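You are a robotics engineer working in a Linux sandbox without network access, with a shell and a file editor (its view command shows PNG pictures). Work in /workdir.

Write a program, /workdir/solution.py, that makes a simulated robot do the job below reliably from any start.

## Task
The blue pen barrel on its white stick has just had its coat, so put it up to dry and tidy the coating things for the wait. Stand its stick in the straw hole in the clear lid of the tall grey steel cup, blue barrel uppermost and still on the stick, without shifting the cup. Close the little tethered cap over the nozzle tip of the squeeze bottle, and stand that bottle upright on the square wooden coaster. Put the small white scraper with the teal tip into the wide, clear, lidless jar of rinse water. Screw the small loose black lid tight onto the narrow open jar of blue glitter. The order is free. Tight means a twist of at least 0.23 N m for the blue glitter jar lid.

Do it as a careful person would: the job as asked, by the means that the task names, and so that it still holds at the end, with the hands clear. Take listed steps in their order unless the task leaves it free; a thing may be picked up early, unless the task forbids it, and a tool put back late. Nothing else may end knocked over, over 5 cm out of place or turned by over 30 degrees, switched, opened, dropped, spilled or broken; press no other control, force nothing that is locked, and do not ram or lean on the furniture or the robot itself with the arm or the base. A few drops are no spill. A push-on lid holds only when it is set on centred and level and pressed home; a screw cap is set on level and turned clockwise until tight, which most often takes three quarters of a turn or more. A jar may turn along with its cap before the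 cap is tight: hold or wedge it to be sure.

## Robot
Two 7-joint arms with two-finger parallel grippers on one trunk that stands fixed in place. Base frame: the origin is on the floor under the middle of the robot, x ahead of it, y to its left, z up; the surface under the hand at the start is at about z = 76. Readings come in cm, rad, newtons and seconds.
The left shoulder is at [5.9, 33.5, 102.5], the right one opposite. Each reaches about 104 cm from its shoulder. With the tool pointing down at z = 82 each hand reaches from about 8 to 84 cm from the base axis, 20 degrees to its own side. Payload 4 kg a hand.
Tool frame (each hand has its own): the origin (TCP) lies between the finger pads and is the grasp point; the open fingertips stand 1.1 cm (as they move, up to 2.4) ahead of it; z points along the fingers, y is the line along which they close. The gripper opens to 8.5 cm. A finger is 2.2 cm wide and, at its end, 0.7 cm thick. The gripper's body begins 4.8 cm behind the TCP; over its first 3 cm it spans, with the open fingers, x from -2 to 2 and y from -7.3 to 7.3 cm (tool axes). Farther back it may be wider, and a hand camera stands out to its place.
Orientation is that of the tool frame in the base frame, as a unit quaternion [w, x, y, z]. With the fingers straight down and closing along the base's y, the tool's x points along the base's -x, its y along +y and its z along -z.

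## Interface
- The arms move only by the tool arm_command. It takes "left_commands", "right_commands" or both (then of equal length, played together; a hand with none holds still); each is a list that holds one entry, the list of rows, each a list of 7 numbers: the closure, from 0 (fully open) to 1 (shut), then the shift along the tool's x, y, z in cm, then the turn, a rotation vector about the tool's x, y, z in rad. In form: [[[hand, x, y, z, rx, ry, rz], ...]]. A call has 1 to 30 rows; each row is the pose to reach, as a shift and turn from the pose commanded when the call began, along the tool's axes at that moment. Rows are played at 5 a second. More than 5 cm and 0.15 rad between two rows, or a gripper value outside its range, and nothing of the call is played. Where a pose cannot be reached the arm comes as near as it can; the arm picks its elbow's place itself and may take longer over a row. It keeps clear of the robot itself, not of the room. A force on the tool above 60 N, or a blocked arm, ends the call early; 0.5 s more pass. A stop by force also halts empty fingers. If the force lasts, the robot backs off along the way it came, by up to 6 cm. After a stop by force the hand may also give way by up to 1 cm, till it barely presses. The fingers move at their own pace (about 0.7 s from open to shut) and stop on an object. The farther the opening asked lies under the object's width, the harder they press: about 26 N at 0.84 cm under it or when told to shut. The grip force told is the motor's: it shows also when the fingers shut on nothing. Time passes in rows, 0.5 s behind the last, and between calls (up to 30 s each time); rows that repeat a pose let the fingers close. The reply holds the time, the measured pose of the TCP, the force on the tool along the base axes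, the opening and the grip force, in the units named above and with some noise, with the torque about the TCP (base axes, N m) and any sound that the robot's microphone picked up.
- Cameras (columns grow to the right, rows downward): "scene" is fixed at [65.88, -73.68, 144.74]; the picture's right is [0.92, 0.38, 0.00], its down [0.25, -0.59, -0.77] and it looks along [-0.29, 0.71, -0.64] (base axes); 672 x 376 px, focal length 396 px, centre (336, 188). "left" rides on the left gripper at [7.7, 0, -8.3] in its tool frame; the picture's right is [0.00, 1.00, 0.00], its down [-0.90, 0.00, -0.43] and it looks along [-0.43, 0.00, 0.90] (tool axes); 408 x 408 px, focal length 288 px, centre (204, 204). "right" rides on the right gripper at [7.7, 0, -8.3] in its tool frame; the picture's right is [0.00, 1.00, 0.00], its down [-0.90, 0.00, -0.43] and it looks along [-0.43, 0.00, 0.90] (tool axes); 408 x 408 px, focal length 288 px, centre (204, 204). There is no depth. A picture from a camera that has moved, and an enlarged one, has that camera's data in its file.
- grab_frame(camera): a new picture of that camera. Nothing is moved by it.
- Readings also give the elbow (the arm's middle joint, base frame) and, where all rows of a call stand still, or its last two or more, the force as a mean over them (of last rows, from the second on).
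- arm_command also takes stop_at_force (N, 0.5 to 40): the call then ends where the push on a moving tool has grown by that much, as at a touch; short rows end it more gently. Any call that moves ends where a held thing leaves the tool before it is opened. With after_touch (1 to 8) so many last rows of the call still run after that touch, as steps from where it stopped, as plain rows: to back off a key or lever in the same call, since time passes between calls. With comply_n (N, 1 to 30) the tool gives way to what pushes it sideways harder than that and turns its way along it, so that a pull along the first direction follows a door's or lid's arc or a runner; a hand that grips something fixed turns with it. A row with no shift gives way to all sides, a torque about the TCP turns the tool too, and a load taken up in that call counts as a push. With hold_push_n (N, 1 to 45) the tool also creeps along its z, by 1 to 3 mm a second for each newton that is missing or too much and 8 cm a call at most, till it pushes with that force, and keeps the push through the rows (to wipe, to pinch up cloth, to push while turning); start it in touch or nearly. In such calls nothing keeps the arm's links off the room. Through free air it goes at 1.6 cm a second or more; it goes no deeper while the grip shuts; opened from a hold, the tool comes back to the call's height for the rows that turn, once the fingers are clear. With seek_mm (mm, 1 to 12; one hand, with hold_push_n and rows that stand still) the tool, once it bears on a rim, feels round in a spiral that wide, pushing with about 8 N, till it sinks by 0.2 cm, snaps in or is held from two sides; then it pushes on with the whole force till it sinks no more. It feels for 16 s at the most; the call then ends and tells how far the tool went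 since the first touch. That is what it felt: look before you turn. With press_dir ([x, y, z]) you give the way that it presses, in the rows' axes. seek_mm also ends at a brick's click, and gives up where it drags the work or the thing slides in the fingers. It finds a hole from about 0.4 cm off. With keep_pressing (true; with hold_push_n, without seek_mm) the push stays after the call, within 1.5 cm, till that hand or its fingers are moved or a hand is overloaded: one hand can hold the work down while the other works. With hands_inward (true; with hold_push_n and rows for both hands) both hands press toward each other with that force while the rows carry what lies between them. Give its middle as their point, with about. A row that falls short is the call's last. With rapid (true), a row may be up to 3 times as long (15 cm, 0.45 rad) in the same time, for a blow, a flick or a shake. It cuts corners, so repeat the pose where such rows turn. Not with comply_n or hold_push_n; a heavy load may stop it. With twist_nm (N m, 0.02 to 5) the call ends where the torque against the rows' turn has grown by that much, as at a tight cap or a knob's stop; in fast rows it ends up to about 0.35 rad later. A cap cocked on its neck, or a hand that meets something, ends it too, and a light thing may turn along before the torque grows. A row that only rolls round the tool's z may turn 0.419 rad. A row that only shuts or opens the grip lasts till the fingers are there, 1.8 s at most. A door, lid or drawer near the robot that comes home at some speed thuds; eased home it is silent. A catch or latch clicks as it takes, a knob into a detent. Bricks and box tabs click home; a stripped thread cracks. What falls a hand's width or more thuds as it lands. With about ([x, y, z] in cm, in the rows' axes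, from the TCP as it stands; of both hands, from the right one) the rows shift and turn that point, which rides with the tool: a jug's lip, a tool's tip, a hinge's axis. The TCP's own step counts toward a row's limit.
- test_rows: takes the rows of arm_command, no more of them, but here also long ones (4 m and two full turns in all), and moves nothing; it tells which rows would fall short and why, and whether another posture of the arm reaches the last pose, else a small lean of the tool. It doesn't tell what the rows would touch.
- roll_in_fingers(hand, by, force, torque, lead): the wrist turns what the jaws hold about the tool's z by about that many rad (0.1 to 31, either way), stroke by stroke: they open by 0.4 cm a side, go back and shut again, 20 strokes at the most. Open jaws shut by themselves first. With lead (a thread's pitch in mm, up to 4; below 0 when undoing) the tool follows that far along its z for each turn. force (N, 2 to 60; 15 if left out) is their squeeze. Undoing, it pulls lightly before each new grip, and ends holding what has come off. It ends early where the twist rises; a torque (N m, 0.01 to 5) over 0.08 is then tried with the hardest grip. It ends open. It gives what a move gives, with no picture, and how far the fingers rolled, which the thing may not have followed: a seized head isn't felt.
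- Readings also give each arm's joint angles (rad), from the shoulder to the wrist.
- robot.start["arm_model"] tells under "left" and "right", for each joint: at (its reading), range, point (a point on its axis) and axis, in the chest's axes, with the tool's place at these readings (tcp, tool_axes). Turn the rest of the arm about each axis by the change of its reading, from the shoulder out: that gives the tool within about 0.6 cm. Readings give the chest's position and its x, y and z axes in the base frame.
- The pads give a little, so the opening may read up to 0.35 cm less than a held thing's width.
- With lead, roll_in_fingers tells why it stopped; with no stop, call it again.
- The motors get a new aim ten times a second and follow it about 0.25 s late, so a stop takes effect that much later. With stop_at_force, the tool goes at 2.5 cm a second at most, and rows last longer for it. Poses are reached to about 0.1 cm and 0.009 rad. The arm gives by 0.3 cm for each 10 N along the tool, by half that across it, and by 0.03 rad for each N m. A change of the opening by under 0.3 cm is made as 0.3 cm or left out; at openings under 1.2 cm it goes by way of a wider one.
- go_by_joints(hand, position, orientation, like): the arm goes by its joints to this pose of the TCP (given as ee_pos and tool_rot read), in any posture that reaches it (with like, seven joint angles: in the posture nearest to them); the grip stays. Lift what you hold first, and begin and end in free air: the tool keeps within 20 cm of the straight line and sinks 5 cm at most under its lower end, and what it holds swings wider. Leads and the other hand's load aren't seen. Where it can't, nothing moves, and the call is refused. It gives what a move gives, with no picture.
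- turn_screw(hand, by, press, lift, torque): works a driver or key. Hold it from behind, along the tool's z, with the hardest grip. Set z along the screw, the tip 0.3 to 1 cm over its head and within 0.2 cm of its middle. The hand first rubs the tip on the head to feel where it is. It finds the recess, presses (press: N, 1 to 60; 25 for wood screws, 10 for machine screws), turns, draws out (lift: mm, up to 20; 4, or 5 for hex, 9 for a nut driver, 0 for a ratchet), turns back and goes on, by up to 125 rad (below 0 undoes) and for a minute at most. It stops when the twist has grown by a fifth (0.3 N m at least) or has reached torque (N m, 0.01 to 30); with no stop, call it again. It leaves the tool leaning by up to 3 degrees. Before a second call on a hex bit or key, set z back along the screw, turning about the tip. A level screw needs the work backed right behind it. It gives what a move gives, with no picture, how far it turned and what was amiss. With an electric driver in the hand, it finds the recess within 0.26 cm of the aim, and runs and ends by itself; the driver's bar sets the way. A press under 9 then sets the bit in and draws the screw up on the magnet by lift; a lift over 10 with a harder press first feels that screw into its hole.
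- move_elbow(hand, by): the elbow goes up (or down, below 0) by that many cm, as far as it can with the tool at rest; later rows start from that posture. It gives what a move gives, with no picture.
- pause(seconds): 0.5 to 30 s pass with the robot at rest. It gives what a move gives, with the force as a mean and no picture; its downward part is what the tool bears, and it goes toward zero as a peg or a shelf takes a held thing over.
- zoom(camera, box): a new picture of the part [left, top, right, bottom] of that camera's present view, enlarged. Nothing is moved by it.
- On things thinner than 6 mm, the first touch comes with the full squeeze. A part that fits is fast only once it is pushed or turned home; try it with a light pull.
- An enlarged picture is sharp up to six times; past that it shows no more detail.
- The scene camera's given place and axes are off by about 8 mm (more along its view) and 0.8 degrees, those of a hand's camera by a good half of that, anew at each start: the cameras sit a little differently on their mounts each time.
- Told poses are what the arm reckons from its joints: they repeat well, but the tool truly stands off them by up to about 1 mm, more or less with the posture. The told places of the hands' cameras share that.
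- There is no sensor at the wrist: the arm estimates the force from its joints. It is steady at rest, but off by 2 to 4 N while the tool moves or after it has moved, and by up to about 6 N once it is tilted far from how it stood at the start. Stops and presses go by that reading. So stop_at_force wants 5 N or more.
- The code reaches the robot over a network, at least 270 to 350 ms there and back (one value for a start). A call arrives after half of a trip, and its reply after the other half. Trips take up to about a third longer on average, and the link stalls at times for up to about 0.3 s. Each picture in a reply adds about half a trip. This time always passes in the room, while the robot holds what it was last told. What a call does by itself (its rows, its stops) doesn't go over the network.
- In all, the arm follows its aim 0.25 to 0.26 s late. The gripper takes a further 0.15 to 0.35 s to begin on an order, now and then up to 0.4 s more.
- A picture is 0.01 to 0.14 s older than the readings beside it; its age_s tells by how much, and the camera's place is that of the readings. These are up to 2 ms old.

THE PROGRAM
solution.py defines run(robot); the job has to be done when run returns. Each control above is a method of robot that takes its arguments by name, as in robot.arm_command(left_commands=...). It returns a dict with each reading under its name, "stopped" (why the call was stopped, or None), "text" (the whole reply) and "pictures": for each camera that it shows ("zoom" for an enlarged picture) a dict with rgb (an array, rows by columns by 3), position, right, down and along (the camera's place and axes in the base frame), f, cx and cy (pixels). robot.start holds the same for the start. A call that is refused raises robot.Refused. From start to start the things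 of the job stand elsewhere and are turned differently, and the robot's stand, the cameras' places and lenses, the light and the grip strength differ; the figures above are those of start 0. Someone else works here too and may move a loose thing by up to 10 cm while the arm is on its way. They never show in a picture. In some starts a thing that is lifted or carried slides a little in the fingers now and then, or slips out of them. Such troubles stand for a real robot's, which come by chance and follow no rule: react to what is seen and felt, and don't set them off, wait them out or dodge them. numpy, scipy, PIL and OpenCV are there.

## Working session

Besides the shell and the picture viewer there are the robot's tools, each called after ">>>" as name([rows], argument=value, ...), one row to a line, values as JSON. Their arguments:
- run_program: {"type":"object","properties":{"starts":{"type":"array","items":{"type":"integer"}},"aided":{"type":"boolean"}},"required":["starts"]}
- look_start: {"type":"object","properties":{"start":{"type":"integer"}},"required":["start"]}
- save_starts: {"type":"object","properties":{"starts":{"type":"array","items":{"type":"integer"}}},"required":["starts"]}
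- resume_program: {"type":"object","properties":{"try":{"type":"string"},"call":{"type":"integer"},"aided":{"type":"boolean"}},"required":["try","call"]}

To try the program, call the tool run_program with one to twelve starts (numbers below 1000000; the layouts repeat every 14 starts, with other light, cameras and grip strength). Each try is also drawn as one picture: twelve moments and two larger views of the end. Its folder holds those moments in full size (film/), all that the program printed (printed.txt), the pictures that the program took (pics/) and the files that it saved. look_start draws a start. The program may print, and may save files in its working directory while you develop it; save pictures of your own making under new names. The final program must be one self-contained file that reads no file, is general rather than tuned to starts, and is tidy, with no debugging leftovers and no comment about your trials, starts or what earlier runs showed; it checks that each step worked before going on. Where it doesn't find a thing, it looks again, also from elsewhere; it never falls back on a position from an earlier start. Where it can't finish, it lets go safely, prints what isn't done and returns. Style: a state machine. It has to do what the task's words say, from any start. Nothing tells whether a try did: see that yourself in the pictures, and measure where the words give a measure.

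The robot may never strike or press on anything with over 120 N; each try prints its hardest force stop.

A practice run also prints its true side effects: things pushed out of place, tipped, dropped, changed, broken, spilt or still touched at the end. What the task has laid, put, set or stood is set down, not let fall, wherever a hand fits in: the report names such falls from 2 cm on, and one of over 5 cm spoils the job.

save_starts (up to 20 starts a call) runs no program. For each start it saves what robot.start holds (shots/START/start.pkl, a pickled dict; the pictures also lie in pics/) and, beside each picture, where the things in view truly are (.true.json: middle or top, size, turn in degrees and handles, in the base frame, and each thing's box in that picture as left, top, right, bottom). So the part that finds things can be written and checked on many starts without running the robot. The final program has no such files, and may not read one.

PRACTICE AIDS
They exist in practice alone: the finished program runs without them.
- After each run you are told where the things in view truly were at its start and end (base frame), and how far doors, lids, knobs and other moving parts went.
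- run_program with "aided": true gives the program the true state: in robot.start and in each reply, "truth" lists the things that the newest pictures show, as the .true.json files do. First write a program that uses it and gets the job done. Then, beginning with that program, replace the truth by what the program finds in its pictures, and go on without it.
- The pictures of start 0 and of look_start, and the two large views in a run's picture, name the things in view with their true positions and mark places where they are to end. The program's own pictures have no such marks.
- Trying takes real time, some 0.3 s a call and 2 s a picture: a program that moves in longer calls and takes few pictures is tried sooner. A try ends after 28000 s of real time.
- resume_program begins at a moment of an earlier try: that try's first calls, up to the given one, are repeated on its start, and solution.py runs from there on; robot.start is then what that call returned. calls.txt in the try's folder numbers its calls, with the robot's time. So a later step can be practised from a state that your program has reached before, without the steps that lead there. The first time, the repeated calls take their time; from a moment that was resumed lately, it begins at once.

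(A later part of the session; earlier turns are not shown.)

```bash
cd /workdir && sed -n 1,520p src/e_job.py
```

```text
# ---------------------------------------------------------------- what is known of the bench

class Bench:
    """The latest sighting of each thing, and the ways to get a new one."""

    THINGS = (STAND, CUP, WATER_JAR, GLITTER_JAR, COASTER, BOTTLE, LID, SCRAPER, PEN)
    # The left hand's views of the bench, mirrored for the right: (x, y, degrees of azimuth, degrees of dip).
    VIEWS = ((40, -6, -75, 50), (66, 3, -25, 62), (36, 10, -45, 85), (36, 42, 10, 85))
    # The room that the tumbler turners take beside the phone stand.
    TURNERS_FROM_STAND = dots((-38, -31, -24, -17, -10), (-28, -41))

    def __init__(self, rig):
        self.rig, self.seen, self.surveys, self.misses = rig, {}, 0, []

    def __getitem__(self, thing):
        if thing not in self.seen:
            raise Trouble(f"the {thing.name} is not to be seen")
        return self.seen[thing]

    def note(self, thing, seen, doubt=0.0):
        self.seen[thing] = seen
        self.rig.standing[thing.name] = [(*seen.place[:2], radius + doubt, seen.place[2] + height)
                                         for radius, height in thing.body]
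        return seen

    def forget(self, thing):
        self.seen.pop(thing, None)
        self.rig.standing.pop(thing.name, None)

    def survey(self):
        """Look over the whole bench with both hands, each time from somewhat other places."""
        rig, pictures = self.rig, []
        rng = np.random.default_rng(self.surveys)
        rig.standing["anything"] = [(220.0, 0.0, 200.0, ROOF)]
        try:
            for arm in rig.arms:
                arm.other.park()
                own = [] if self.surveys else [rig.first[arm.side]]
                change = min(self.surveys, 1) * rng.uniform(-1, 1, (4, 4)) * (5, 7, 15, 5)
                for x, y, azimuth, dip in self.VIEWS + change:
                    target = np.array([x, y * arm.sign, TABLE])
                    own += rig.look(arm, target, azimuth * arm.sign * DEG, dip * DEG, 48, leeway=40)
                rig.lenses[arm.side].calibrate(own)
                pictures += own
        finally:
            del rig.standing["anything"]
        self.surveys += 1
        for thing in self.THINGS:
            last = self.seen.get(thing)
            seen = (last and thing.find(pictures, last.place, 3.0)) or thing.find(pictures)
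            if not seen and thing in (LID, SCRAPER, PEN):
                seen = thing.find(self.screened(pictures))
            if seen and thing is BOTTLE and COASTER in self.seen and apart(seen.place, self[COASTER].place) < 5.5:
                seen = thing.find(pictures, seen.place, 2.0, TABLE + COASTER_HEIGHT)
            if seen:
                self.note(thing, seen)
            else:
                self.seen.pop(thing, None)
        if GLITTER_JAR in self.seen and self[GLITTER_JAR].shape is LIDDED_JAR:
            self.forget(LID)
        if STAND in self.seen:
            rig.back_limit = self[STAND].place[0] + 5
            rig.standing["turners"] = [(*spot, 5.5, CLUTTER_TOP)
                                       for spot in self[STAND].place[:2] + self.TURNERS_FROM_STAND]

    def screened(self, pictures):
        """The pictures without the parts in which the cup or the bottle may hide a flat thing."""
        for picture, tall in product(pictures, self.seen.keys() & {CUP, BOTTLE}):
            radius, height = tall.body[0]
            picture.hide(rod_balls(self[tall].place, self[tall].point(0, 0, height - 2), radius))
        return pictures

    def pictures_of(self, arm, target, views, distance, radius=np.inf, leeway=20):
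        """Pictures of a place; a view is (degrees round from the arm's side of it, degrees of dip)."""
        straight, pictures = bearing(target - arm.shoulder), []
        for swing, dip in views:
            azimuth = straight + arm.sign * swing * DEG
            pictures += self.rig.look(arm, target, azimuth, dip * DEG, distance, radius, leeway, pictures)
        return pictures

    def locate(self, thing, arm):
        """Look for a thing where it was; if it is gone from there, look round that place from more sides."""
        last, pictures = self[thing], []
        focus, dip = last.point(0, 0, 0.6 * thing.height), 72 - 1.2 * thing.height
        for swing, distance in ((0, 34), (-45, 44), (45, 44)):
            pictures += self.pictures_of(arm, focus, [(swing, dip)], distance)
            seen = pictures and thing.refind(pictures, last)
            if not seen and len(pictures) > 1:
                seen = thing.find(pictures, last.place, MOVED_AT_MOST)
            if seen:
                return self.note(thing, seen)
        del self.seen[thing]
        raise Trouble(f"the {thing.name} is not where it was")

    def confirm(self, thing, arm):
        """A sighting of the thing from where the hand is; None if it is gone, and then all round its place is avoided.

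        A view counts for nothing if the hand hides the thing, or if it has missed it at this place before.
        """
        last, picture = self[thing], self.rig.grab(arm)
        if picture.sees(last.place + last.shape.edges[:, :3] @ last.frame.T).mean() < 0.25:
            return last
        seen = thing.refind([picture], last)
        if seen and apart(seen.place, last.place) < 1.5:
            return seen
        if any(apart(place, last.place) < 1 and np.linalg.norm(eye - picture.place) < 4 for place, eye in self.misses):
            return last
        self.misses.append((last.place, picture.place))
        self.note(thing, last, doubt=MOVED_AT_MOST)
        return None

    def open_places(self, z):
        """Places at this height over the front strip of the bench, the roomiest first."""
        places = dots(np.arange(*OPEN_STRIP[:2], 4), np.arange(*OPEN_STRIP[2:], 4.5), z)
        return places[np.argsort(self.crowding(places), kind="stable")]

    def crowding(self, places, but=None):
        """How unhandy each place is for the things that stand round it, the tall ones most."""
        gaps, heights = self.gaps(places, but)
        return 0.1 * np.abs(places[:, 1]) - np.minimum((gaps - 0.4 * np.minimum(heights, 18)).min(1), 9)

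    def gaps(self, places, but):
        """The level distances from places to all that stands but one thing, and the heights of what stands."""
        x, y, radii, tops = np.array([body[1:] for body in self.rig.obstacles(self.rig.left) if body[0] != but]).T
        return np.hypot(places[..., :1] - x, places[..., 1:2] - y) - radii, tops - TABLE

    def places_in_line(self, thing):
        """A few roomy places to which a small round thing can be drawn in a straight line, the best first."""
        start = self[thing].place
        places = self.open_places(start[2])
        gaps, lengths = self.gaps(np.linspace(start, places, 16), thing.name)[0], np.linalg.norm(places - start, axis=1)
        free = (gaps > np.minimum(3.2, gaps[0] - 0.05)).all((0, 2)) & (lengths > 4)
        return [places[i] for i in np.argsort(0.1 * lengths + self.crowding(places, thing.name)) if free[i]][:8]


class Held:
    """A thing in a hand: its pose in the tool frame, and the way back to where it was taken."""

    def __init__(self, arm, thing, seen):
        self.arm, self.thing, self.shape, self.width = arm, thing, seen.shape, arm.width
        self.place, self.frame = arm.to_tool(seen.place) * (1, 0, 1), arm.frame.T @ seen.frame
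        if thing.mark:
            self.frame = turn_between(self.frame[:, 0], self.frame[:, 0] * (1, 0, 1)) @ self.frame
        self.taken_at, self.lifted_posture = arm.place, arm.posture

    @property
    def balls(self):
        return self.thing.balls(self.place, self.frame)

    def tool_pose(self, place, frame):
        """The tool's pose that gives the thing this pose."""
        tool = frame @ self.frame.T
        return place - tool @ self.place, tool

    def righted(self, axis, direction):
        """The thing's frame after the least turn that points one of its axes in a direction."""
        frame = self.arm.frame @ self.frame
        return turn_between(frame[:, axis], direction) @ frame

    def remeasure(self, pictures, gain):
        """See whether the thing has slid or swung in the fingers: then that fits the pictures better by `gain`."""
        pads = np.array([0, 0, fingertip_reach(self.width) - 0.6])

        def posing(guesses):
            swung = Rotation.from_rotvec(guesses[:, 3:]).as_matrix()
            places = pads + swung @ (self.place - pads) + guesses[:, :3]
            return self.arm.to_base(places), self.arm.frame @ swung @ self.frame

        steps = np.array([0.25, 0.15, 0.25, 0.5 * DEG, 2 * DEG, 0.5 * DEG])
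        guesses = dots(np.arange(-8, 9) * 0.25, (-0.2, 0, 0.2), np.arange(-4, 5) * 0.25,
                       0, np.arange(-24, 25, 2) * DEG, 0)
        firm = self.shape.fit(pictures, posing, np.zeros((1, 6)), 0.25 * steps, 0.08)
        slid = self.shape.fit(pictures, posing, guesses, steps, 0.2)
        if slid.score > max(0.85 * self.shape.sure, gain * firm.score):
            self.place, self.frame = self.arm.to_tool(slid.place), self.arm.frame.T @ slid.frame


def pinch_pose(spot, frame, width):
    """The tool pose in which the lowest part of the fingertips, shut to this width, is at the spot."""
    corner = -PAD_HALF_WIDTH * np.clip(frame[2, 0] * 1e3, -1, 1)
    return spot - frame @ (corner, 0, fingertip_reach(width)), frame


def raised(pose, up, back=0.0):
    """A pose moved up, and back along the fingers."""
    return pose[0] + up * UP - back * pose[1][:, 2], pose[1]


# ---------------------------------------------------------------- the chores
# A state is a method that acts, checks the outcome and returns the next state, or None when its chore is done.

class Chore:
    """One part of the job. Its states begin with `find`; `is_done` looks whether its goal holds."""

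    goal = ""
    may_undo = ()

    def __init__(self, bench):
        self.bench, self.rig = bench, bench.rig
        self.arm = None
        self.done, self.failures = False, 0

    def nearer_arm(self, thing):
        arm = min(self.rig.arms, key=lambda arm: apart(arm.shoulder, self.bench[thing].place))
        arm.other.park()
        return arm

    def plan_with_carry(self, thing, options, costs, opening, placings):
        """The grasps after which one of the `placings(arm, place, frame, **rules)` can follow, with its cost added."""
        seen = self.bench[thing]

        def workable(arm):
            scene = dict(width=opening, other=arm.other.balls(arm.other.parked_posture))
            for plan in arm.plans(options, costs, touching=[thing.name], **scene)[:40]:
                tool_place, tool = plan.poses[-1]
                place, frame = (seen.place - tool_place) @ tool, tool.T @ seen.frame
                load = thing.balls(place, frame)
                for onward in placings(arm, place, frame, start=plan.postures[0], load=load, **scene)[:1]:
                    plan.cost += onward.cost
                    yield plan

        return [plan for arm in self.rig.arms for plan in islice(workable(arm), 4)]

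    def glides(self, thing, goals, swings, lift, arm, place, frame, **rules):
        """Plans that carry a thing low over the bench straight to one of the goals, turning it by one of the swings."""
        if arm.held:
            start, tool = at_height(arm.to_base(place), TABLE + thing.lift + lift), arm.frame
        else:
            start, tool = self.bench[thing].point(0, 0, lift), self.bench[thing].frame @ frame.T
        options, costs, shares = [], [], np.linspace(0, 1, 15)
        for (rank, goal), swing in product(enumerate(goals), np.multiply(swings, DEG)):
            spots = start + np.outer(shares, at_height(goal, start[2]) - start)
            tools = [turn(UP, share * swing) @ tool for share in shares]
            poses = [(spot - turned @ place, turned) for spot, turned in zip(spots, tools)]
            options.append(poses + [raised(poses[-1], 1, back=9)])
            costs.append(0.4 * rank + 0.5 * abs(swing))
        return arm.plans(options, costs, tries=1, touching=[thing.name], **rules)

    def approach(self, plans, opening, what):
        """Bring a hand, opened so far, to the start of the cheapest plan to which there is a way; returns that plan."""
        for plan in sorted(plans, key=lambda plan: plan.cost)[:8]:
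            self.arm = arm = plan.arm
            if not arm.other.way_out:
                arm.other.park()
            arm.jaws(opening)
            if arm.fly(plan.postures[0]):
                return plan
        raise Trouble(f"no way to reach the {what}")

    def grasp(self, thing, plans, opening, width, squeeze=FULL_OPEN):
        """Go in by one of the plans and grip, looking on the way; the thing's sighting, or None if it was gone."""
        plan = self.approach(plans, opening, thing.name)
        arm, planned = plan.arm, self.bench[thing]
        seen = self.bench.confirm(thing, arm)
        if seen:
            spin = seen.frame @ planned.frame.T
            poses = [(seen.place + spin @ (place - planned.place), spin @ frame) for place, frame in plan.poses]
            arm.way_out = poses[-2::-1]
            self.bench.note(thing, seen)
            arm.ease(*poses)
        if not (seen and self.bench.confirm(thing, arm)):
            arm.way_out = [(at_height(arm.place, max(arm.place[2], CLUTTER_TOP, TABLE + thing.height + 8)), arm.frame)]
            arm.back_out()
            return None
        arm.grip(thing, width, squeeze)
        return seen

    def pick_up(self, thing, plans, opening, width, lift, **squeeze):
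        """Grasp and lift; whether the thing was there."""
        seen = self.grasp(thing, plans, opening, width, **squeeze)
        if seen:
            arm = self.arm
            arm.held = Held(arm, thing, seen)
            self.bench.forget(thing)
            arm.move(arm.place + lift * UP, step=min(1.5, lift / 5))
            self.check_grip()
            arm.held.lifted_posture, arm.way_out = arm.posture, []
        return bool(seen)

    def check_grip(self):
        if not self.arm.grips:
            raise Trouble(f"the {self.arm.held.thing.name} slipped out of the fingers")

    def leave(self, opening, floor=TABLE):
        """Let go of the held thing where it stands and draw the hand back."""
        arm, held = self.arm, self.arm.held
        place = at_height(arm.to_base(held.place), floor + held.thing.lift)
        self.bench.note(held.thing, Sighting(held.shape, place, held.righted(2, UP), 1.0))
        arm.let_go(opening - arm.width)
        arm.way_out = [raised((arm.place, arm.frame), 1, back=9)]
        arm.back_out()

    def shunt(self, thing, grasps, width, goals):
        """Move a thing, just clear of the bench, to the first of the goals that can be reached."""
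        opening = width + 1.8
        glides = partial(self.glides, thing, goals, (0,), 0.6)
        options = [[raised(pose, 4, back=6), pose] for pose in grasps]
        plans = goals and self.plan_with_carry(thing, options, 0.0, opening, glides)
        if self.pick_up(thing, plans, opening, width, lift=0.6):
            arm = self.arm
            arm.way_out = [(arm.place, arm.frame)]
            plan = cheapest(glides(arm, arm.held.place, arm.held.frame, margin=0.0), f"move the {thing.name}")
            arm.ease(*plan.poses[1:-1])
            self.check_grip()
            arm.lower(arm.held.taken_at[2])
            self.leave(opening)

    def layings(self, thing, arm, place, frame, **rules):
        """Plans that hold a flat thing level over a roomy place and then on it."""
        tools = [turn(UP, azimuth) @ frame.T for azimuth in circle(30)]
        poses = [(goal - tool @ place, tool)
                 for goal in self.bench.open_places(TABLE + thing.lift)[:3] for tool in tools]
        return arm.plans([[raised(pose, 9), pose, raised(pose, 1, back=9)] for pose in poses], **rules)

    def lay_down(self):
        arm, held = self.arm, self.arm.held
        plans = self.layings(held.thing, arm, held.place, held.frame)
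        over, pose, _ = arm.begin(plans, f"lay the {held.thing.name} down").poses
        self.check_grip()
        arm.way_out = [over]
        arm.ease(raised(pose, 1.5))
        arm.lower(pose[0][2])
        self.leave(held.width + 2)
        return self.find

    def watch(self, target, focus, views, distance, radius):
        """The free hand measures the held thing and its target; whether the target is still there."""
        pictures = self.bench.pictures_of(self.arm.other, focus, views, distance, radius, leeway=70)
        self.check_grip()
        if len(pictures) > 1:
            self.arm.held.remeasure(pictures, gain=1.0)
        else:
            self.arm.held.remeasure(pictures + [self.rig.grab(self.arm)], gain=1.3)
        seen = target.refind(pictures or [self.rig.grab(self.arm)], self.bench[target])
        self.bench.note(target, seen or self.bench.locate(target, self.arm.other))
        return bool(seen)

    def may_let_go(self, target):
        """The free hand takes a last look at the target; if it has been moved, the load is drawn out again."""
        if self.bench.confirm(target, self.arm.other):
            return True
        self.arm.back_out()
        self.bench.locate(target, self.arm.other)
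        return False


class RinseScraper(Chore):
    goal = "put the scraper into the jar of rinse water"

    def find(self):
        if self.failures and self.is_done(self.nearer_arm(WATER_JAR)):
            return None
        self.bench.locate(SCRAPER, self.nearer_arm(SCRAPER))
        return self.pick

    @property
    def width(self):
        return 2.2 if self.bench[SCRAPER].shape in FLAT_SCRAPERS else 1.0

    def pinch(self, along, pitch, flipped):
        scraper = self.bench[SCRAPER]
        spot = at_height(scraper.point(along, 0, 0), TABLE + 0.17)
        return pinch_pose(spot, tool_frame(scraper.azimuth, pitch * DEG, flipped), self.width)

    def pick(self):
        ways = list(product((55, 66, 77, 88, 99), (False, True)))
        poses = [self.pinch(-4.5, *way) for way in ways]
        costs = [0.03 * abs(pitch - 68) + flipped for pitch, flipped in ways]
        plans = self.plan_with_carry(SCRAPER, [[raised(pose, 9), pose] for pose in poses], costs, 4.4, self.placings)
        if not plans:
            return self.draw_out
        return self.carry if self.pick_up(SCRAPER, plans, 4.4, self.width, lift=9) else self.find

    def draw_out(self):
        """The end of the handle is hemmed in: take the scraper wherever it can be had, to lay it in the open."""
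        ways = list(product((-4.5, -2, 0.5, 2.4), (35, 50, 70, 90, 110, 130, 145), (False, True)))
        options = [[raised(pose, 9), pose] for pose in (self.pinch(*way) for way in ways)]
        costs = [0.02 * abs(pitch - 90) + 0.1 * abs(along) for along, pitch, _ in ways]
        opening = self.width + 1.4
        plans = self.plan_with_carry(SCRAPER, options, costs, opening, partial(self.layings, SCRAPER))
        return self.lay_down if self.pick_up(SCRAPER, plans, opening, self.width, lift=9) else self.find

    def placings(self, arm, place, frame, **rules):
        """Plans that hold the scraper, teal tip down, over the jar and then in it."""
        middle = self.bench[WATER_JAR].point(0, 0, 5.8)
        ways = [(azimuth, lean) for azimuth in circle(20) for lean in (-12, 0, 12)]
        tools = [turn(UP, azimuth) @ turn((0, 1, 0), (90 + lean) * DEG) @ frame.T for azimuth, lean in ways]
        poses = [(middle - tool @ place, tool) for tool in tools]
        return arm.plans([[raised(pose, 12), pose] for pose in poses], [0.01 * abs(lean + 12) for _, lean in ways],
                         touching=[WATER_JAR.name], **rules)

    def carry(self):
        self.arm.other.park()
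        held = self.arm.held
        self.arm.begin(self.placings(self.arm, held.place, held.frame), "reach the water jar")
        self.check_grip()
        return self.aim

    def aim(self):
        there = self.watch(WATER_JAR, self.bench[WATER_JAR].point(0, 0, 11), [(0, 35)], 36, 13)
        return self.sink if there else self.carry

    def sink(self):
        arm, jar = self.arm, self.bench[WATER_JAR]
        frame = arm.frame @ arm.held.frame
        if frame[2, 0] > -np.cos(16 * DEG):
            frame = arm.held.righted(0, -UP)
        pose = arm.held.tool_pose(jar.point(0, 0, 5.8), frame)
        arm.way_out = [raised(pose, 11)]
        arm.ease(raised(pose, 11), raised(pose, 1.4))
        arm.lower(pose[0][2] - 0.6)
        if not self.may_let_go(WATER_JAR):
            return self.carry
        arm.let_go(1.2)
        arm.way_out = [raised((arm.place, arm.frame), 2, back=2), raised(pose, 10, back=4)]
        arm.back_out()
        return self.check

    def check(self):
        if not self.is_done(self.arm):
            raise Trouble("the scraper does not show in the jar")

    def is_done(self, arm):
        jar = self.bench[WATER_JAR]
        inside = np.vstack([jar.place + ring(radius, z, 16)[:, :3]
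                            for radius in (0.8, 1.8, 2.7) for z in (0.6, 1.3, 2.0)])
        for view in ((0, 80), (-60, 62), (60, 62)):
            for picture in self.bench.pictures_of(arm, jar.point(0, 0, 4), [view], 30, 9):
                teal = picture.layer("teal", 0.2 * picture.scale(jar.place))
                if picture.sample(teal, picture.project(inside)).max() > 0.15:
                    return True
        return False


class CloseGlitterJar(Chore):
    goal = "screw the black lid tight onto the glitter jar"

    TWIST = 0.35
    LEAST_TURN = 3.6
    SEATED = TABLE + JAR_HEIGHT - 0.68
    HALF_STROKE = 32 * DEG
    JAR_WIDTH, LID_WIDTH, PICKING_WIDTH, STROKING_WIDTH = 4.0, 4.7, 6.6, 6.0
    TIPS_OVER_RIM = 0.25

    def __init__(self, bench):
        super().__init__(bench)
        self.holder, self.home, self.rolls = None, None, ()
        self.turned, self.unscrewed, self.tight = 0.0, False, False
        self.failures_when_upright = 0

    def find(self):
        if self.bench.locate(GLITTER_JAR, self.nearer_arm(GLITTER_JAR)).shape is OPEN_JAR and not self.tight:
            return self.find_lid
        return self.return_jar if self.tight else self.hold

    def find_lid(self):
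        self.locate_lid(self.nearer_arm(LID))
        return self.hold if self.failures_when_upright == self.failures else self.feel_lid

    def locate_lid(self, arm):
        """Black on black, the lid is faint from afar; unless it is clear from near, it has to show enlarged too."""
        seen = self.bench.locate(LID, arm)
        if seen.score < 0.42:
            seen = LID.find(self.bench.pictures_of(arm, seen.place, [(0, 60)], 32, 5, leeway=90), seen.place, 0.9)
        if not seen:
            self.bench.forget(LID)
            raise Trouble("what looked like the lid is something else")
        self.bench.note(LID, seen)

    def feel_lid(self):
        """After a mishap the lid may lie open side up; then the shut fingertips sink into it."""
        spot = self.bench[LID].point(0, 0, 0.55)
        poses = [pinch_pose(spot, tool_frame(azimuth, 90 * DEG), 0.0) for azimuth in circle(15)]
        plans = self.rig.plans([[raised(pose, 9), pose] for pose in poses], 0.0, 4, width=self.PICKING_WIDTH,
                               touching=[LID.name])
        if not plans:
            return self.give_lid_room
        above, inside = self.approach(plans, self.PICKING_WIDTH, LID.name).poses
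        arm = self.arm
        if not self.bench.confirm(LID, arm):
            return self.find_lid
        arm.way_out = [above]
        arm.jaws(0.0)
        arm.ease(raised(inside, 1.2))
        upright = arm.lower(inside[0][2], step=0.1)
        arm.back_out()
        arm.jaws(self.PICKING_WIDTH)
        if upright:
            self.failures_when_upright = self.failures
        return self.hold if upright else self.offer_lid

    def lift_lid(self, placings):
        """Take the lid wherever it can be had, so that one of the placings can follow; whether it was there."""
        poses = self.lid_pinches(20, (40, 55, 70, 90))
        options, slants = [[raised(pose, 9), pose] for pose in poses], [4 * (1 + frame[2, 2]) for _, frame in poses]
        plans = self.plan_with_carry(LID, options, slants, self.STROKING_WIDTH, placings)
        return self.pick_up(LID, plans, self.STROKING_WIDTH, self.LID_WIDTH, lift=9)

    def give_lid_room(self):
        return self.lay_down if self.lift_lid(partial(self.layings, LID)) else self.find_lid

    def offerings(self, arm, place, frame, **rules):
        """Plans that hold the lid out between the arms, with the side that it lay on toward the other hand."""
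        tools = [tool_frame(arm.sign * 90 * DEG, 0.0) @ turn(UP, roll) @ frame.T for roll in circle(30)]
        poses = [(spot - tool @ place, tool) for spot, tool in product(dots((34, 42), 0, ROOF + 8), tools)]
        return arm.plans([[pose, raised(pose, 0, back=10)] for pose in poses], **rules)

    def offer_lid(self):
        if not self.lift_lid(self.offerings):
            return self.find_lid
        arm = self.arm
        arm.begin(self.offerings(arm, arm.held.place, arm.held.frame), "hold the lid out")
        self.check_grip()
        return self.take_lid_over

    def take_lid_over(self):
        """The other hand takes the lid by its closed side, with its fingers crosswise to those that hold it."""
        giver, taker = self.arm, self.arm.other
        axis = giver.frame @ giver.held.frame[:, 2]
        rim = giver.to_base(giver.held.place) + LID.height * axis
```

```bash
cd /workdir && sed -n 521,1010p src/e_job.py
```

```text
        place = rim - (self.TIPS_OVER_RIM + fingertip_reach(self.LID_WIDTH)) * axis
        poses = [(place, np.column_stack([x, np.cross(axis, x), axis])) for x in np.outer((1, -1), giver.frame[:, 1])]
        taker.jaws(self.PICKING_WIDTH)
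        plans = taker.plans([[raised(pose, 0, back=10), pose] for pose in poses],
                            other=giver.balls(giver.posture, load=np.zeros((0, 4))))
        before, pose = taker.begin(plans, "take the lid over").poses
        taker.way_out = [before]
        taker.ease(pose)
        taker.grip(LID, self.LID_WIDTH)
        taker.held = Held(taker, LID, Sighting(giver.held.shape, rim, taker.frame * (1, -1, -1), 1.0))
        taker.held.taken_at[2], taker.way_out, self.arm = giver.held.taken_at[2], [], taker
        giver.let_go(1.8)
        giver.ease(raised((giver.place, giver.frame), 0, back=10))
        giver.park()
        return self.lay_down

    @property
    def top(self):
        """The place of the TCP that turns the lid."""
        z = self.SEATED + self.TIPS_OVER_RIM + fingertip_reach(self.LID_WIDTH)
        return at_height(self.bench[GLITTER_JAR].place, z)

    def lid_pinches(self, spacing, pitches):
        """Poses that pinch the lid from all round; the arguments are in degrees."""
        spot = self.bench[LID].point(0, 0, self.TIPS_OVER_RIM)
        return [pinch_pose(spot, tool_frame(azimuth, pitch * DEG), self.LID_WIDTH)
                for azimuth, pitch in product(circle(spacing), pitches)]

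    def lid_grasps(self, arm, holder_posture):
        poses = self.lid_pinches(15, (90,))
        return arm.plans([[raised(pose, JAR_HEIGHT + 5), pose] for pose in poses], width=self.PICKING_WIDTH,
                         touching=[LID.name], other=arm.other.balls(holder_posture, width=self.JAR_WIDTH))

    def turnings(self, arm, holder_posture, start=None, margin=1.0):
        """Plans that come down on the jar with room for the strokes of the wrist; the two hands may come close."""
        options = [[(self.top + up * UP, tool_frame(azimuth + share * self.HALF_STROKE, 90 * DEG))
                    for up, share in ((6, 1), (0, 1), (0, 0), (0, -1))] for azimuth in circle(10)]
        middles, radii, behind = arm.other.balls(holder_posture, width=self.JAR_WIDTH)
        return arm.plans(options, start=start, width=self.STROKING_WIDTH, margin=margin, touching=[GLITTER_JAR.name],
                         other=(middles, radii - 0.8, behind))

    def holding_cost(self, grip):
        """The cost of a grip on the jar with that of the other hand's work beside it; inf if that can't be done."""
        cost = grip.cost
        for planner in [self.turnings] + [self.lid_grasps] * (self.bench[GLITTER_JAR].shape is OPEN_JAR):
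            if np.isfinite(cost):
                cost += min((plan.cost for plan in planner(grip.arm.other, grip.postures[-1])), default=np.inf)
        return cost

    def hold(self):
        """One hand grips the jar low down from the side."""
        jar = self.bench[GLITTER_JAR]
        ways = [(azimuth, *way) for azimuth in circle(10)
                for way in ((17, False, 4.0), (21, False, 3.7), (26, False, 3.2), (36, True, 3.0), (42, True, 2.1))]
        poses = [raised((jar.point(0, 0, z), tool_frame(azimuth, pitch * DEG, flipped)), 0, back=1.0)
                 for azimuth, pitch, flipped, z in ways]
        grips = self.rig.plans([[raised(pose, 10, back=2), pose] for pose in poses], [0.06 * way[1] for way in ways],
                               14, width=5.6, touching=[GLITTER_JAR.name])
        for grip in grips:
            grip.cost = self.holding_cost(grip)
        grips = [grip for grip in grips if np.isfinite(grip.cost)]
        if not grips or (self.failures >= 2 and self.home is None):
            return self.draw_out
        seen = self.grasp(GLITTER_JAR, grips, 5.6, self.JAR_WIDTH)
        if not seen:
            return self.find
        self.holder, self.arm = self.arm, self.arm.other
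        seen.place = self.holder.to_base(self.holder.to_tool((seen.place + jar.place) / 2) * (1, 0, 1))
        return self.pick if seen.shape is OPEN_JAR else self.carry

    def draw_out(self):
        """No room for both hands: bring the lid into the open if it is hemmed in or in the way, else the jar."""
        jar, places = self.bench[GLITTER_JAR], self.bench.places_in_line(GLITTER_JAR)
        lid_is_handy = (places and self.lid_grasps(arm, arm.other.parked_posture) for arm in self.rig.arms)
        if jar.shape is OPEN_JAR and not any(lid_is_handy):
            self.shunt(LID, self.lid_pinches(20, (50, 70)), self.LID_WIDTH, self.bench.places_in_line(LID))
        else:
            self.home = jar.place if self.home is None else self.home
            self.shunt_jar(places)
        return self.find

    def shunt_jar(self, goals):
        jar = self.bench[GLITTER_JAR]
        grasps = [raised((jar.point(0, 0, JAR_HEIGHT - 0.6), tool_frame(azimuth, pitch * DEG)), 0, back=0.6)
                  for azimuth, pitch in product(circle(20), (30, 50, 70, 90, 110, 130))]
        self.shunt(GLITTER_JAR, grasps, self.JAR_WIDTH if jar.shape is OPEN_JAR else self.LID_WIDTH, goals)

    def pick(self):
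        arm, holding = self.arm, self.holder.posture
        plans = self.lid_grasps(arm, holding)[:8]
        for plan in plans:
            plan.cost += min((onward.cost for onward in self.turnings(arm, holding, plan.postures[0])), default=99)
        if self.pick_up(LID, plans, self.PICKING_WIDTH, self.LID_WIDTH, JAR_HEIGHT + 5):
            return self.carry
        self.locate_lid(arm)
        return self.pick

    def carry(self):
        arm = self.arm
        poses = arm.begin(self.turnings(arm, self.holder.posture, margin=0.6), "turn the lid").poses
        arm.way_out, self.rolls = poses[:1], (poses[1][1], poses[-1][1])
        return self.seat if arm.held else self.tighten

    def seat(self):
        """Set the lid on level; if it bears on the rim, press it and then feel round till it sinks over the neck."""
        arm, jar = self.arm, self.bench[GLITTER_JAR]
        self.check_grip()
        pose = arm.held.tool_pose(at_height(jar.place, self.SEATED), arm.held.righted(2, UP))
        for feeling in ({}, {"seek_mm": 7}, {"seek_mm": 12}):
            arm.ease(raised(pose, 2))
            arm.lower(pose[0][2] - 0.6, step=0.1)
            felt = ""
            if arm.place[2] > pose[0][2] + 0.3:
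                felt = arm.play([[arm.closure, 0, 0, 0, 0, 0, 0]] * 10, hold_push_n=8, **feeling)["stopped"] or ""
            self.check_grip()
            if arm.place[2] < pose[0][2] + 0.3 or "sank" in felt:
                arm.held, jar.shape, self.turned = None, LIDDED_JAR, 0.0
                return self.tighten
        raise Trouble("the lid does not go over the jar's neck")

    def stroke(self, start, end, **options):
        """Take a new grip on the lid at one roll of the wrist and turn to the other; whether the turn was stopped."""
        arm = self.arm
        arm.jaws(self.STROKING_WIDTH, rows=2)
        arm.ease((self.top, start))
        arm.jaws(0.0, rows=4)
        if abs(arm.width - self.LID_WIDTH) > 0.4:
            raise Trouble("the fingers missed the lid on the jar")
        reply = arm.follow([(arm.place - 0.05 * UP, end)], swing=0.1, **options)
        self.turned += wrap(bearing(start[:, 0]) - bearing(arm.frame[:, 0]))
        return bool(reply["stopped"])

    def tighten(self):
        """Tight is when the twist stops three strokes running, the last of them at once."""
        stops = 0
        for _ in range(14):
            before = self.turned
            stops = stops + 1 if self.stroke(*self.rolls, twist_nm=self.TWIST) else 0
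            if stops >= 3 and self.turned - before < 0.5:
                return self.release if self.turned > self.LEAST_TURN or self.unscrewed else self.unscrew
        raise Trouble("the lid does not get tight")

    def unscrew(self):
        """A lid that binds early is cocked; turned back and let go, it settles level."""
        self.unscrewed = True
        for _ in range(int(self.turned / (2 * self.HALF_STROKE)) + 2):
            self.stroke(*self.rolls[::-1])
        self.turned = 0.0
        return self.tighten

    def release(self):
        self.tight = True
        self.arm.let_go(self.STROKING_WIDTH - self.arm.width)
        self.arm.back_out()
        self.arm.park()
        self.holder.let_go(1.8)
        self.holder.back_out()
        return self.return_jar

    def return_jar(self):
        if self.home is None or apart(self.bench[GLITTER_JAR].place, self.home) < 2.5:
            return self.check
        way = unit(self.bench[GLITTER_JAR].place - self.home)
        self.shunt_jar([self.home + short * way for short in (0.5, 2.0)])
        return self.find

    def check(self):
        if not self.is_done(self.nearer_arm(GLITTER_JAR)):
            raise Trouble("the lid does not show on the jar")

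    def is_done(self, arm):
        jar = self.bench[GLITTER_JAR]
        pictures = self.bench.pictures_of(arm, jar.point(0, 0, 4), [(0, 50)], 30, 10, leeway=50)
        seen = GLITTER_JAR.find(pictures, jar.place, 1.5)
        return bool(seen) and self.bench.note(GLITTER_JAR, seen).shape is LIDDED_JAR


class CapBottle(Chore):
    goal = "close the tip cap of the squeeze bottle"

    # Where the flank of the shut fingers meets the strap on its way up and over: (distance from the axis, height).
    SWEEP = ((4.6, 16.5), (3.76, 17.85), (3.3, 18.6), (2.73, 19.15), (2.05, 19.35), (1.2, 19.35))

    def __init__(self, bench):
        super().__init__(bench)
        self.cap, self.sweeps = None, 0

    def find(self):
        self.arm = self.nearer_arm(BOTTLE)
        self.bench.locate(BOTTLE, self.arm)
        return self.check

    def check(self):
        if self.is_done(self.arm):
            return None
        return self.sweep if self.cap else self.find

    def is_done(self, arm):
        bottle = self.bench[BOTTLE]
        for views in (((-35, 35), (0, 70), (30, 35)), ((55, 50), (0, 25), (-60, 50))):
            pictures = self.bench.pictures_of(arm, bottle.point(0, 0, 18), views, 24, 4.8)
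            nozzle = NOZZLE.find(pictures, bottle.place, 1.0, bottle.place[2]) if len(pictures) > 1 else None
            self.cap = nozzle and find_tip_cap(pictures, nozzle)
            if self.cap:
                bottle.place = nozzle.place
                return self.cap.frame[2, 2] > np.cos(7 * DEG)
        return False

    def sweep(self):
        bottle = self.bench[BOTTLE]
        outward = bearing(self.cap.frame[:, 1]) - 90 * DEG
        stations = np.array(self.SWEEP)
        stations[-1, 0] -= 0.15 * min(self.sweeps, 2)
        spots = [bottle.place + distance * heading(outward) + height * UP for distance, height in stations]
        options, costs = [], []
        for skew, roll, side in dots((0, -15, 15, -30, 30, -45, 45), (0, -25, 25, -50, 50, -70, 70), (1, -1)):
            frame = tool_frame(outward + skew * DEG, 90 * DEG, flipped=side > 0) @ turn((1, 0, 0), roll * DEG)
            flank = frame @ (side * PAD_HALF_WIDTH, 0, fingertip_reach(0) - 1.2)
            poses = [(spot - flank, frame) for spot in spots]
            options.append([raised(poses[0], 8), *poses])
            costs.append(0.03 * abs(skew) + 0.02 * abs(roll) + 0.5 * (side < 0))
        plan = self.approach(self.rig.plans(options, costs, 3, width=0.0, touching=[BOTTLE.name]), 0.0, "tip cap")
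        arm = self.arm
        if not self.bench.confirm(BOTTLE, arm):
            return self.find
        arm.way_out = [plan.poses[0]]
        arm.ease(plan.poses[1])
        arm.ease(*plan.poses[2:], step=0.2)
        self.sweeps += 1
        clear = (arm.place + 1.5 * heading(outward), arm.frame)
        arm.way_out = [clear, raised(clear, 7)]
        arm.back_out()
        arm.jaws(FULL_OPEN)
        return self.check if self.bench.confirm(BOTTLE, arm) else self.find


class ShelveBottle(Chore):
    goal = "stand the squeeze bottle on the coaster"
    may_undo = (CapBottle,)

    LIFT = 2.0

    def __init__(self, bench):
        super().__init__(bench)
        self.view, self.slid = None, False

    def find(self):
        arm = self.nearer_arm(BOTTLE)
        if self.is_done(arm):
            return None
        self.bench.locate(BOTTLE, arm)
        return self.pick

    def pick(self):
        bottle = self.bench[BOTTLE]
        poses = [raised((bottle.point(0, 0, 11), tool_frame(azimuth, pitch * DEG)), 0, back=0.2)
                 for azimuth in circle(15) for pitch in (18, 26)]
        options = [[(place - 9 * heading(bearing(frame[:, 2])) + 4 * UP, frame), (place, frame)]
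                   for place, frame in poses]
        plans = self.plan_with_carry(BOTTLE, options, 0.0, FULL_OPEN, self.placings)
        if not self.pick_up(BOTTLE, plans, FULL_OPEN, 6.05, lift=0.2, squeeze=0.7):
            return self.find
        self.view, self.slid = self.rig.grab(self.arm), False
        return self.carry

    def placings(self, arm, place, frame, **rules):
        goals, swings = [self.bench[COASTER].place], (0, -20, 20, -40, 40)
        return self.glides(BOTTLE, goals, swings, self.LIFT, arm, place, frame, **rules)

    def carry(self):
        """In short hops, rising by as much as the bottle sinks in the fingers; else it would shove the coaster away."""
        arm, rise = self.arm, 0.0
        arm.other.park()
        poses = cheapest(self.placings(arm, arm.held.place, arm.held.frame, margin=0.0), "reach the coaster").poses
        origin = raised((arm.held.taken_at, arm.frame), self.LIFT)
        for pose in poses[:-1]:
            arm.way_out = [raised(pose, rise + self.LIFT), raised(origin, rise + self.LIFT)]
            arm.ease(raised(pose, rise))
            while (sunk := self.sinking()) > 0:
                rise, self.slid = rise + sunk, True
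                if rise > 4 * self.LIFT:
                    raise Trouble("the bottle keeps sliding in the fingers")
                arm.held.place -= sunk * UP @ arm.frame
                arm.ease(raised(pose, rise))
        return self.aim

    def sinking(self):
        """How far the bottle may have sunk since the hand's last look at the ribs of its top."""
        self.check_grip()
        arm, before = self.arm, self.view
        self.view = self.rig.grab(arm)
        top = arm.to_base(arm.held.place + arm.held.frame @ (15.9 * UP))
        ribs = top + 2.1 * heading(bearing(self.view.place - top))
        pixel, cm_lower = self.view.project([ribs, ribs - UP])
        return min(self.LIFT, before.drift(self.view, pixel) / apart(pixel, cm_lower))

    def aim(self):
        views = [(-25, 35), (25, 35)] if self.slid else [(0, 35)]
        there = self.watch(COASTER, self.bench[COASTER].point(0, 0, 8), views, 38, 15)
        return self.set_down if there else self.carry

    def set_down(self):
        arm = self.arm
        foot = self.bench[COASTER].point(0, 0, COASTER_HEIGHT)
        pose = arm.held.tool_pose(foot, arm.held.righted(2, UP))
        arm.ease((at_height(pose[0], max(arm.place[2], pose[0][2] + 0.8)), pose[1]))
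        way_back, arm.way_out = arm.way_out, [(arm.place, arm.frame)]
        touched = arm.lower(min(pose[0][2], arm.held.taken_at[2] + COASTER_HEIGHT) - 1.0, step=0.12)
        if not (touched and self.may_let_go(COASTER)):
            arm.back_out()
            arm.way_out = way_back
            return self.carry
        self.leave(FULL_OPEN, floor=foot[2])
        return self.check

    def check(self):
        if not self.is_done(self.arm.other):
            raise Trouble("the bottle does not show on the coaster")

    def is_done(self, arm):
        last = self.bench[COASTER]
        pictures = self.bench.pictures_of(arm, last.point(0, 0, 7), [(0, 45)], 38)
        coaster = COASTER.refind(pictures, last)
        coaster = self.bench.note(COASTER, coaster) if coaster else self.bench.locate(COASTER, arm)
        if apart(self.bench[BOTTLE].place, coaster.place) > 3:
            return False
        bottle = BOTTLE.find(pictures, coaster.place, 4.0, TABLE + COASTER_HEIGHT)
        return bool(bottle) and apart(self.bench.note(BOTTLE, bottle).place, coaster.place) < 1.8


class StandPen(Chore):
    goal = "stand the pen's stick in the straw hole of the cup"

    DEPTH = 9.3

    def find(self):
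        if self.failures and self.is_done(self.nearer_arm(CUP)):
            return None
        self.bench.locate(PEN, self.nearer_arm(PEN))
        return self.pick

    def pick(self):
        """Only the bare stick is gripped, well short of the wet barrel."""
        pen = self.bench[PEN]
        frames = [tool_frame(pen.azimuth + np.pi, 80 * DEG, flipped) for flipped in (True, False)]
        poses = [pinch_pose(at_height(pen.point(PAD_HALF_WIDTH, 0, 0), TABLE + 0.22), frame, 0.7) for frame in frames]
        plans = self.plan_with_carry(PEN, [[raised(pose, 13), pose] for pose in poses], (0.0, 1.5), 3.0, self.placings)
        return self.carry if self.pick_up(PEN, plans, 3.0, 0.65, lift=13) else self.find

    def placings(self, arm, place, frame, **rules):
        """Plans that hold the stick upright over the hole, then in it, and then draw the hand back."""
        grip = self.bench[CUP].point(0, 0, HOLE_HEIGHT - self.DEPTH + STICK_GRIP)
        tools = [turn(UP, azimuth) @ turn((0, 1, 0), -90 * DEG) @ frame.T for azimuth in circle(10)]
        poses = [(grip - tool @ place, tool) for tool in tools]
        return arm.plans([[raised(pose, self.DEPTH + 5), pose, raised(pose, 1, back=5)] for pose in poses],
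                         touching=[CUP.name], **rules)

    def carry(self):
        self.arm.other.park()
        held = self.arm.held
        self.arm.begin(self.placings(self.arm, held.place, held.frame), "reach the cup")
        self.check_grip()
        return self.aim

    def aim(self):
        there = self.watch(CUP, self.bench[CUP].point(0, 0, HOLE_HEIGHT + 9), [(-35, 25), (35, 25)], 32, 14)
        return self.insert if there else self.carry

    def insert(self):
        arm, cup = self.arm, self.bench[CUP]
        pose = arm.held.tool_pose(cup.point(0, 0, HOLE_HEIGHT + STICK_GRIP), arm.held.righted(0, UP))
        arm.way_out = [raised(pose, 5)]
        arm.ease(raised(pose, 4), raised(pose, 1.5))
        arm.lower(max(pose[0][2] - self.DEPTH - 0.6, cup.place[2] + 19.6), step=0.3)
        self.check_grip()
        if arm.place[2] > pose[0][2] - 0.7 * self.DEPTH:
            arm.back_out()
            return self.aim
        if not self.may_let_go(CUP):
            return self.carry
        self.rig.standing[PEN.name] = [(*cup.place[:2], 2.5, TABLE + 39)]
        arm.let_go(0.8)
        arm.jaws(5.5, rows=4)
        arm.way_out = [raised((arm.place, arm.frame), 1, back=7)]
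        arm.back_out()
        return self.check

    def check(self):
        if not self.is_done(self.arm.other):
            raise Trouble("the pen does not show upright in the cup")

    def is_done(self, arm):
        hole = self.bench[CUP].point(0, 0, HOLE_HEIGHT)

        def posing(guesses):
            """A guess is the stick's place in the hole, its lean, and how far the grip point stands out."""
            frames = Rotation.from_rotvec(guesses[:, 2:] * (1, 1, 0)).as_matrix() @ turn((0, 1, 0), -90 * DEG)
            return hole + guesses[:, :3] * (1, 1, 0) + frames[:, :, 0] * guesses[:, 4:], frames

        play, leans = (-0.5, 0, 0.5), np.arange(-12, 13, 2) * DEG
        guesses = dots(play, play, leans, leans, STICK_GRIP - self.DEPTH + np.arange(-2, 5) * 0.5)
        return any(PEN.shapes[0].fit([picture], posing, guesses, (0.3, 0.3, 2 * DEG, 2 * DEG, 0.5), 0.3).sure
                   for swing in (20, -25)
                   for picture in self.bench.pictures_of(arm, hole + 9 * UP, [(swing, 25)], 34, 15))


# ---------------------------------------------------------------- the job

class Job:
    """The state machine: survey, then the states of each chore in turn, and `recover` after any trouble."""

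    TRIES = 5
    VISITS = 5

    def __init__(self, robot):
        self.rig = Rig(robot)
        self.bench = Bench(self.rig)
        self.chores = [kind(self.bench) for kind in (RinseScraper, CloseGlitterJar, CapBottle, ShelveBottle, StandPen)]
        self.chore, self.visits = self.chores[0], Counter()

    def run(self):
        state = self.survey
        while state != self.report:
            try:
                self.visits[state] += 1
                if self.visits[state] > self.VISITS:
                    raise Trouble(f"no headway in state '{state.__name__}'")
                state = state() or self.chore_done
            except (Trouble, self.rig.robot.Refused) as trouble:
                print(f"Trouble in '{state.__name__}' ({self.chore.goal}): {trouble}")
                self.chore.failures += 1
                state = self.recover if self.visits[self.recover] < 3 else self.report
        self.report()

    def survey(self):
        self.bench.survey()
        return self.choose

    def choose(self):
        waiting = [chore for chore in self.chores if not chore.done and chore.failures < self.TRIES]
        if not waiting:
            return self.stand_clear
        self.chore = min(waiting, key=lambda chore: chore.failures // 2)
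        self.visits.clear()
        return self.chore.find

    def chore_done(self):
        """What this chore may have undone is looked at again."""
        for chore in self.chores:
            chore.done = chore is self.chore or (chore.done and not isinstance(chore, self.chore.may_undo))
        return self.choose

    def recover(self):
        """Put back what is held, open the hands and draw them out, the upper one first; then look anew."""
        for arm in sorted(self.rig.arms, key=lambda arm: -arm.place[2]):
            if arm.grips:
                self.put_back(arm)
            if arm.held:
                arm.way_out = [raised((arm.place, arm.frame), 2, back=9)]
            if arm.way_out and arm.width > 0.3:
                arm.let_go(2.2)
            arm.held = None
            arm.back_out()
            arm.park()
            arm.jaws(FULL_OPEN)
        return self.survey

    def put_back(self, arm):
        """Set the held thing down where it was taken or, if no way leads there, gently on what is below."""
        arm.back_out()
        if not arm.other.way_out:
            arm.other.park()
        if apart(arm.place, arm.held.taken_at) > 1:
            arm.fly(arm.held.lifted_posture)
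        arm.lower(arm.held.taken_at[2] - 0.1, step=0.25)

    def stand_clear(self):
        for arm in self.rig.arms:
            arm.park()
        return self.report

    def report(self):
        for chore in self.chores:
            print(f"{'Done' if chore.done else 'NOT DONE'}: {chore.goal}")


def run(robot):
    Job(robot).run()
```

```bash
cd /workdir && nproc && sed -n 1,40p dev/mockfull.py | cut -c1-160; echo ----; cat runs/034_start0/printed.txt | cut -c1-200 | head -60
```

```text
2
"""Run the full job on the kinematic mock with truth-based finders."""
import sys,os,glob,time
sys.path.insert(0,'/workdir/dev')
from mock import Mock
os.chdir('/tmp')
src='\n'.join(open(f).read() for f in sorted(glob.glob('/workdir/src/*.py'))+['/workdir/dev/trace.py','/workdir/dev/full.py'])
open('/tmp/_full.py','w').write(src)
import types
M=types.ModuleType('sol'); sys.modules['sol']=M; exec(compile(src,'/tmp/_full.py','exec'),M.__dict__)
import numpy as np
class Sim(Mock):
    def reply(s,**kw):
        r=super().reply(**kw)
        for k in s.ch:
            if s.obj[k] and s.w[k]<s.obj[k]: r[f'{k}_gripper_width']=s.obj[k]; r[f'{k}_finger_force']=30
        return r
    def arm_command(s,**kw):
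        if 'twist_nm' in kw and getattr(s,'strokes',0)>4: kw={k:([v[0][:2]] if 'commands' in k else v) for k,v in kw.items()}
        r=super().arm_command(**kw)
        if 'twist_nm' in kw:
            s.strokes=getattr(s,'strokes',0)+1; s.lidded=True
            if s.strokes>4: r['stopped']='twist'
        return r
def go(n,edit=None):
    sim=Sim(n); sim.obj={'left':0,'right':0}; sim.lidded=False; sim.capped=False; sim.next=0
    if edit: edit({t['name']:t for t in sim.start['truth']})
    def find(self,pictures,near=None,within=0,floor=M.TABLE):
        if self is M.STAND: return M.Sighting(self.shapes[0],np.array([86.4,-14.7,76]),np.eye(3),1)
        p,a=M.true_pose(self.name)
        if self is M.BOTTLE and floor>M.TABLE: p=near
        return M.Sighting(self.shapes[int(self is M.GLITTER_JAR and sim.lidded)],M.at_height(p,floor+self.lift),M.turn(M.UP,a or 0),1)
    M.Thing.find=find; M.Thing.refind=lambda self,pictures,last,**k:last
    def cap(pictures,b):
        ax=M.TRUTH['bottle tip cap']['axis']
        return M.Sighting(M.TIP_CAP,b.place,M.turn(M.UP,M.bearing(ax)-np.pi/2)@M.turn((0,1,0),0 if sim.capped else 1.2),1)
    M.find_tip_cap=cap
    M.Held.remeasure=lambda *a,**k:True; M.Picture.drift=lambda *a:0.0
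    M.Lens.calibrate=lambda *a:None
    M.RinseScraper.is_done=M.StandPen.is_done=lambda self,arm:self.arm is not None
    if not hasattr(M,'_g'): M._g=M.Chore.grasp; M._a=M.Chore.approach; M._l=M.Arm.let_go; M._s=M.CapBottle.sweep; M._lo=M.Arm.lower
----
lid put at [56.08  2.03 76.  ] tilt 180
Done: screw the black lid tight onto the glitter jar
```

```bash
cd /workdir && cat runs/034_start5/printed.txt | cut -c1-200 | tail -20; ls runs/034_start5; tail -8 runs/034_start5/trace.txt | cut -c1-220
```

```text
TROUBLE the right arm was stopped: stopped (right hand): the held thing left the tool; the commanded pose is now the measured one
calls.txt
dump.pkl
film
film.png
pics
printed.txt
solution.py
trace.txt
[41 t=108.5] arm r p=[ 42.05  -1.   105.53] F=[-0.5 -1.7 -3.7] T=[ 0.73 -0.15 -0.28] w=6.6 gf=0.0 {'stop_at_force': 12} 
[42 t=110.7] arm r p=[ 42.05  -1.1  105.49] F=[-1.2 -1.5 -3.2] T=[ 0.64 -0.07 -0.38] w=5.12 gf=0.1  
[43 t=113.0] arm r p=[ 42.    -1.11 105.53] F=[-3.1 -0.9 -2.8] T=[ 0.71 -0.02 -0.22] w=4.6 gf=31.4  
[44 t=115.4] arm l p=[ 42.01   2.42 105.54] F=[ 3.  -1.   1.4] T=[ 0.04 -0.13 -0.42] w=6.48 gf=0.0  
[45 t=120.2] arm l p=[ 42.    12.38 105.49] F=[ 1.7 -0.9  1.8] T=[ 0.18 -0.25 -0.25] w=6.48 gf=0.1 {'stop_at_force': 12} 
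[46 t=124.0] go_ l p=[ 29.97  50.07 112.01] F=[1.2 1.3 0.2] T=[-0.21  0.05  0.14] w=6.48 gf=0.1 dq=0.05  
[47 t=126.7] go_ r p=[ 40.21   6.72 103.93] F=[ 0.3  0.5 -2.6] T=[ 0.35  0.22 -0.04] w=0.28 gf=1.7 dq=0.23  ['heard: thud', 'stopped (right hand): the held thing left the tool']
   ~~ r jar lid:[37.2, -6.8, 77.6] y-30.0 t167
```

```bash
cd /workdir && (timeout 560 python dev/mockfull.py 0 1 2 3 4 5 6 > /tmp/m1.txt 2>&1 &) ; sleep 3; timeout 560 python dev/mockfull.py 7 8 9 10 11 12 13 > /tmp/m2.txt 2>&1; sleep 5; grep -v "^Done" /tmp/m1.txt | cut -c1-160 | tail -20; grep -v "^Done" /tmp/m2.txt | cut -c1-160 | tail -20; grep -c "^Done" /tmp/m1.txt /tmp/m2.txt
```

```text
clock 546.3 calls 256 pics 67
cpu 12
--- start 1
clock 612.1 calls 282 pics 74
cpu 16
--- start 2
clock 519.7 calls 249 pics 67
cpu 13
--- start 3
clock 594.1 calls 280 pics 74
cpu 19
--- start 4
clock 510.7 calls 245 pics 67
cpu 12
--- start 5
clock 525.9 calls 247 pics 67
cpu 14
--- start 6
clock 561.9 calls 268 pics 70
cpu 13
clock 522.8 calls 257 pics 67
cpu 12
--- start 8
clock 532.0 calls 252 pics 67
cpu 11
--- start 9
clock 599.5 calls 285 pics 74
cpu 16
--- start 10
clock 502.4 calls 245 pics 67
cpu 16
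--- start 11
clock 581.8 calls 281 pics 74
cpu 16
--- start 12
clock 510.6 calls 248 pics 67
cpu 12
--- start 13
clock 565.6 calls 270 pics 74
cpu 16
/tmp/m1.txt:35
/tmp/m2.txt:35
```

```bash
cd /workdir && python - <<'E'
import ast,re,collections
s=open('solution.py').read(); t=ast.parse(s)
words=collections.Counter(re.findall(r'[A-Za-z_]\w*',s))
names=set()
for n in ast.walk(t):
    if isinstance(n,(ast.FunctionDef,ast.ClassDef)): names.add(n.name)
    elif isinstance(n,ast.alias): names.add((n.asname or n.name).split('.')[0])
    elif isinstance(n,ast.Name) and isinstance(n.ctx,ast.Store): names.add(n.id)
    elif isinstance(n,ast.Attribute) and isinstance(n.ctx,ast.Store): names.add(n.attr)
    elif isinstance(n,ast.arg): names.add(n.arg)
print('used once:',[n for n in names if words[n]<2])
print([w for w in ('truth','open(','pickle','imwrite','sleep','TODO','debug') if w in s])
E
```

```text
used once: ['__getitem__']
[]
```

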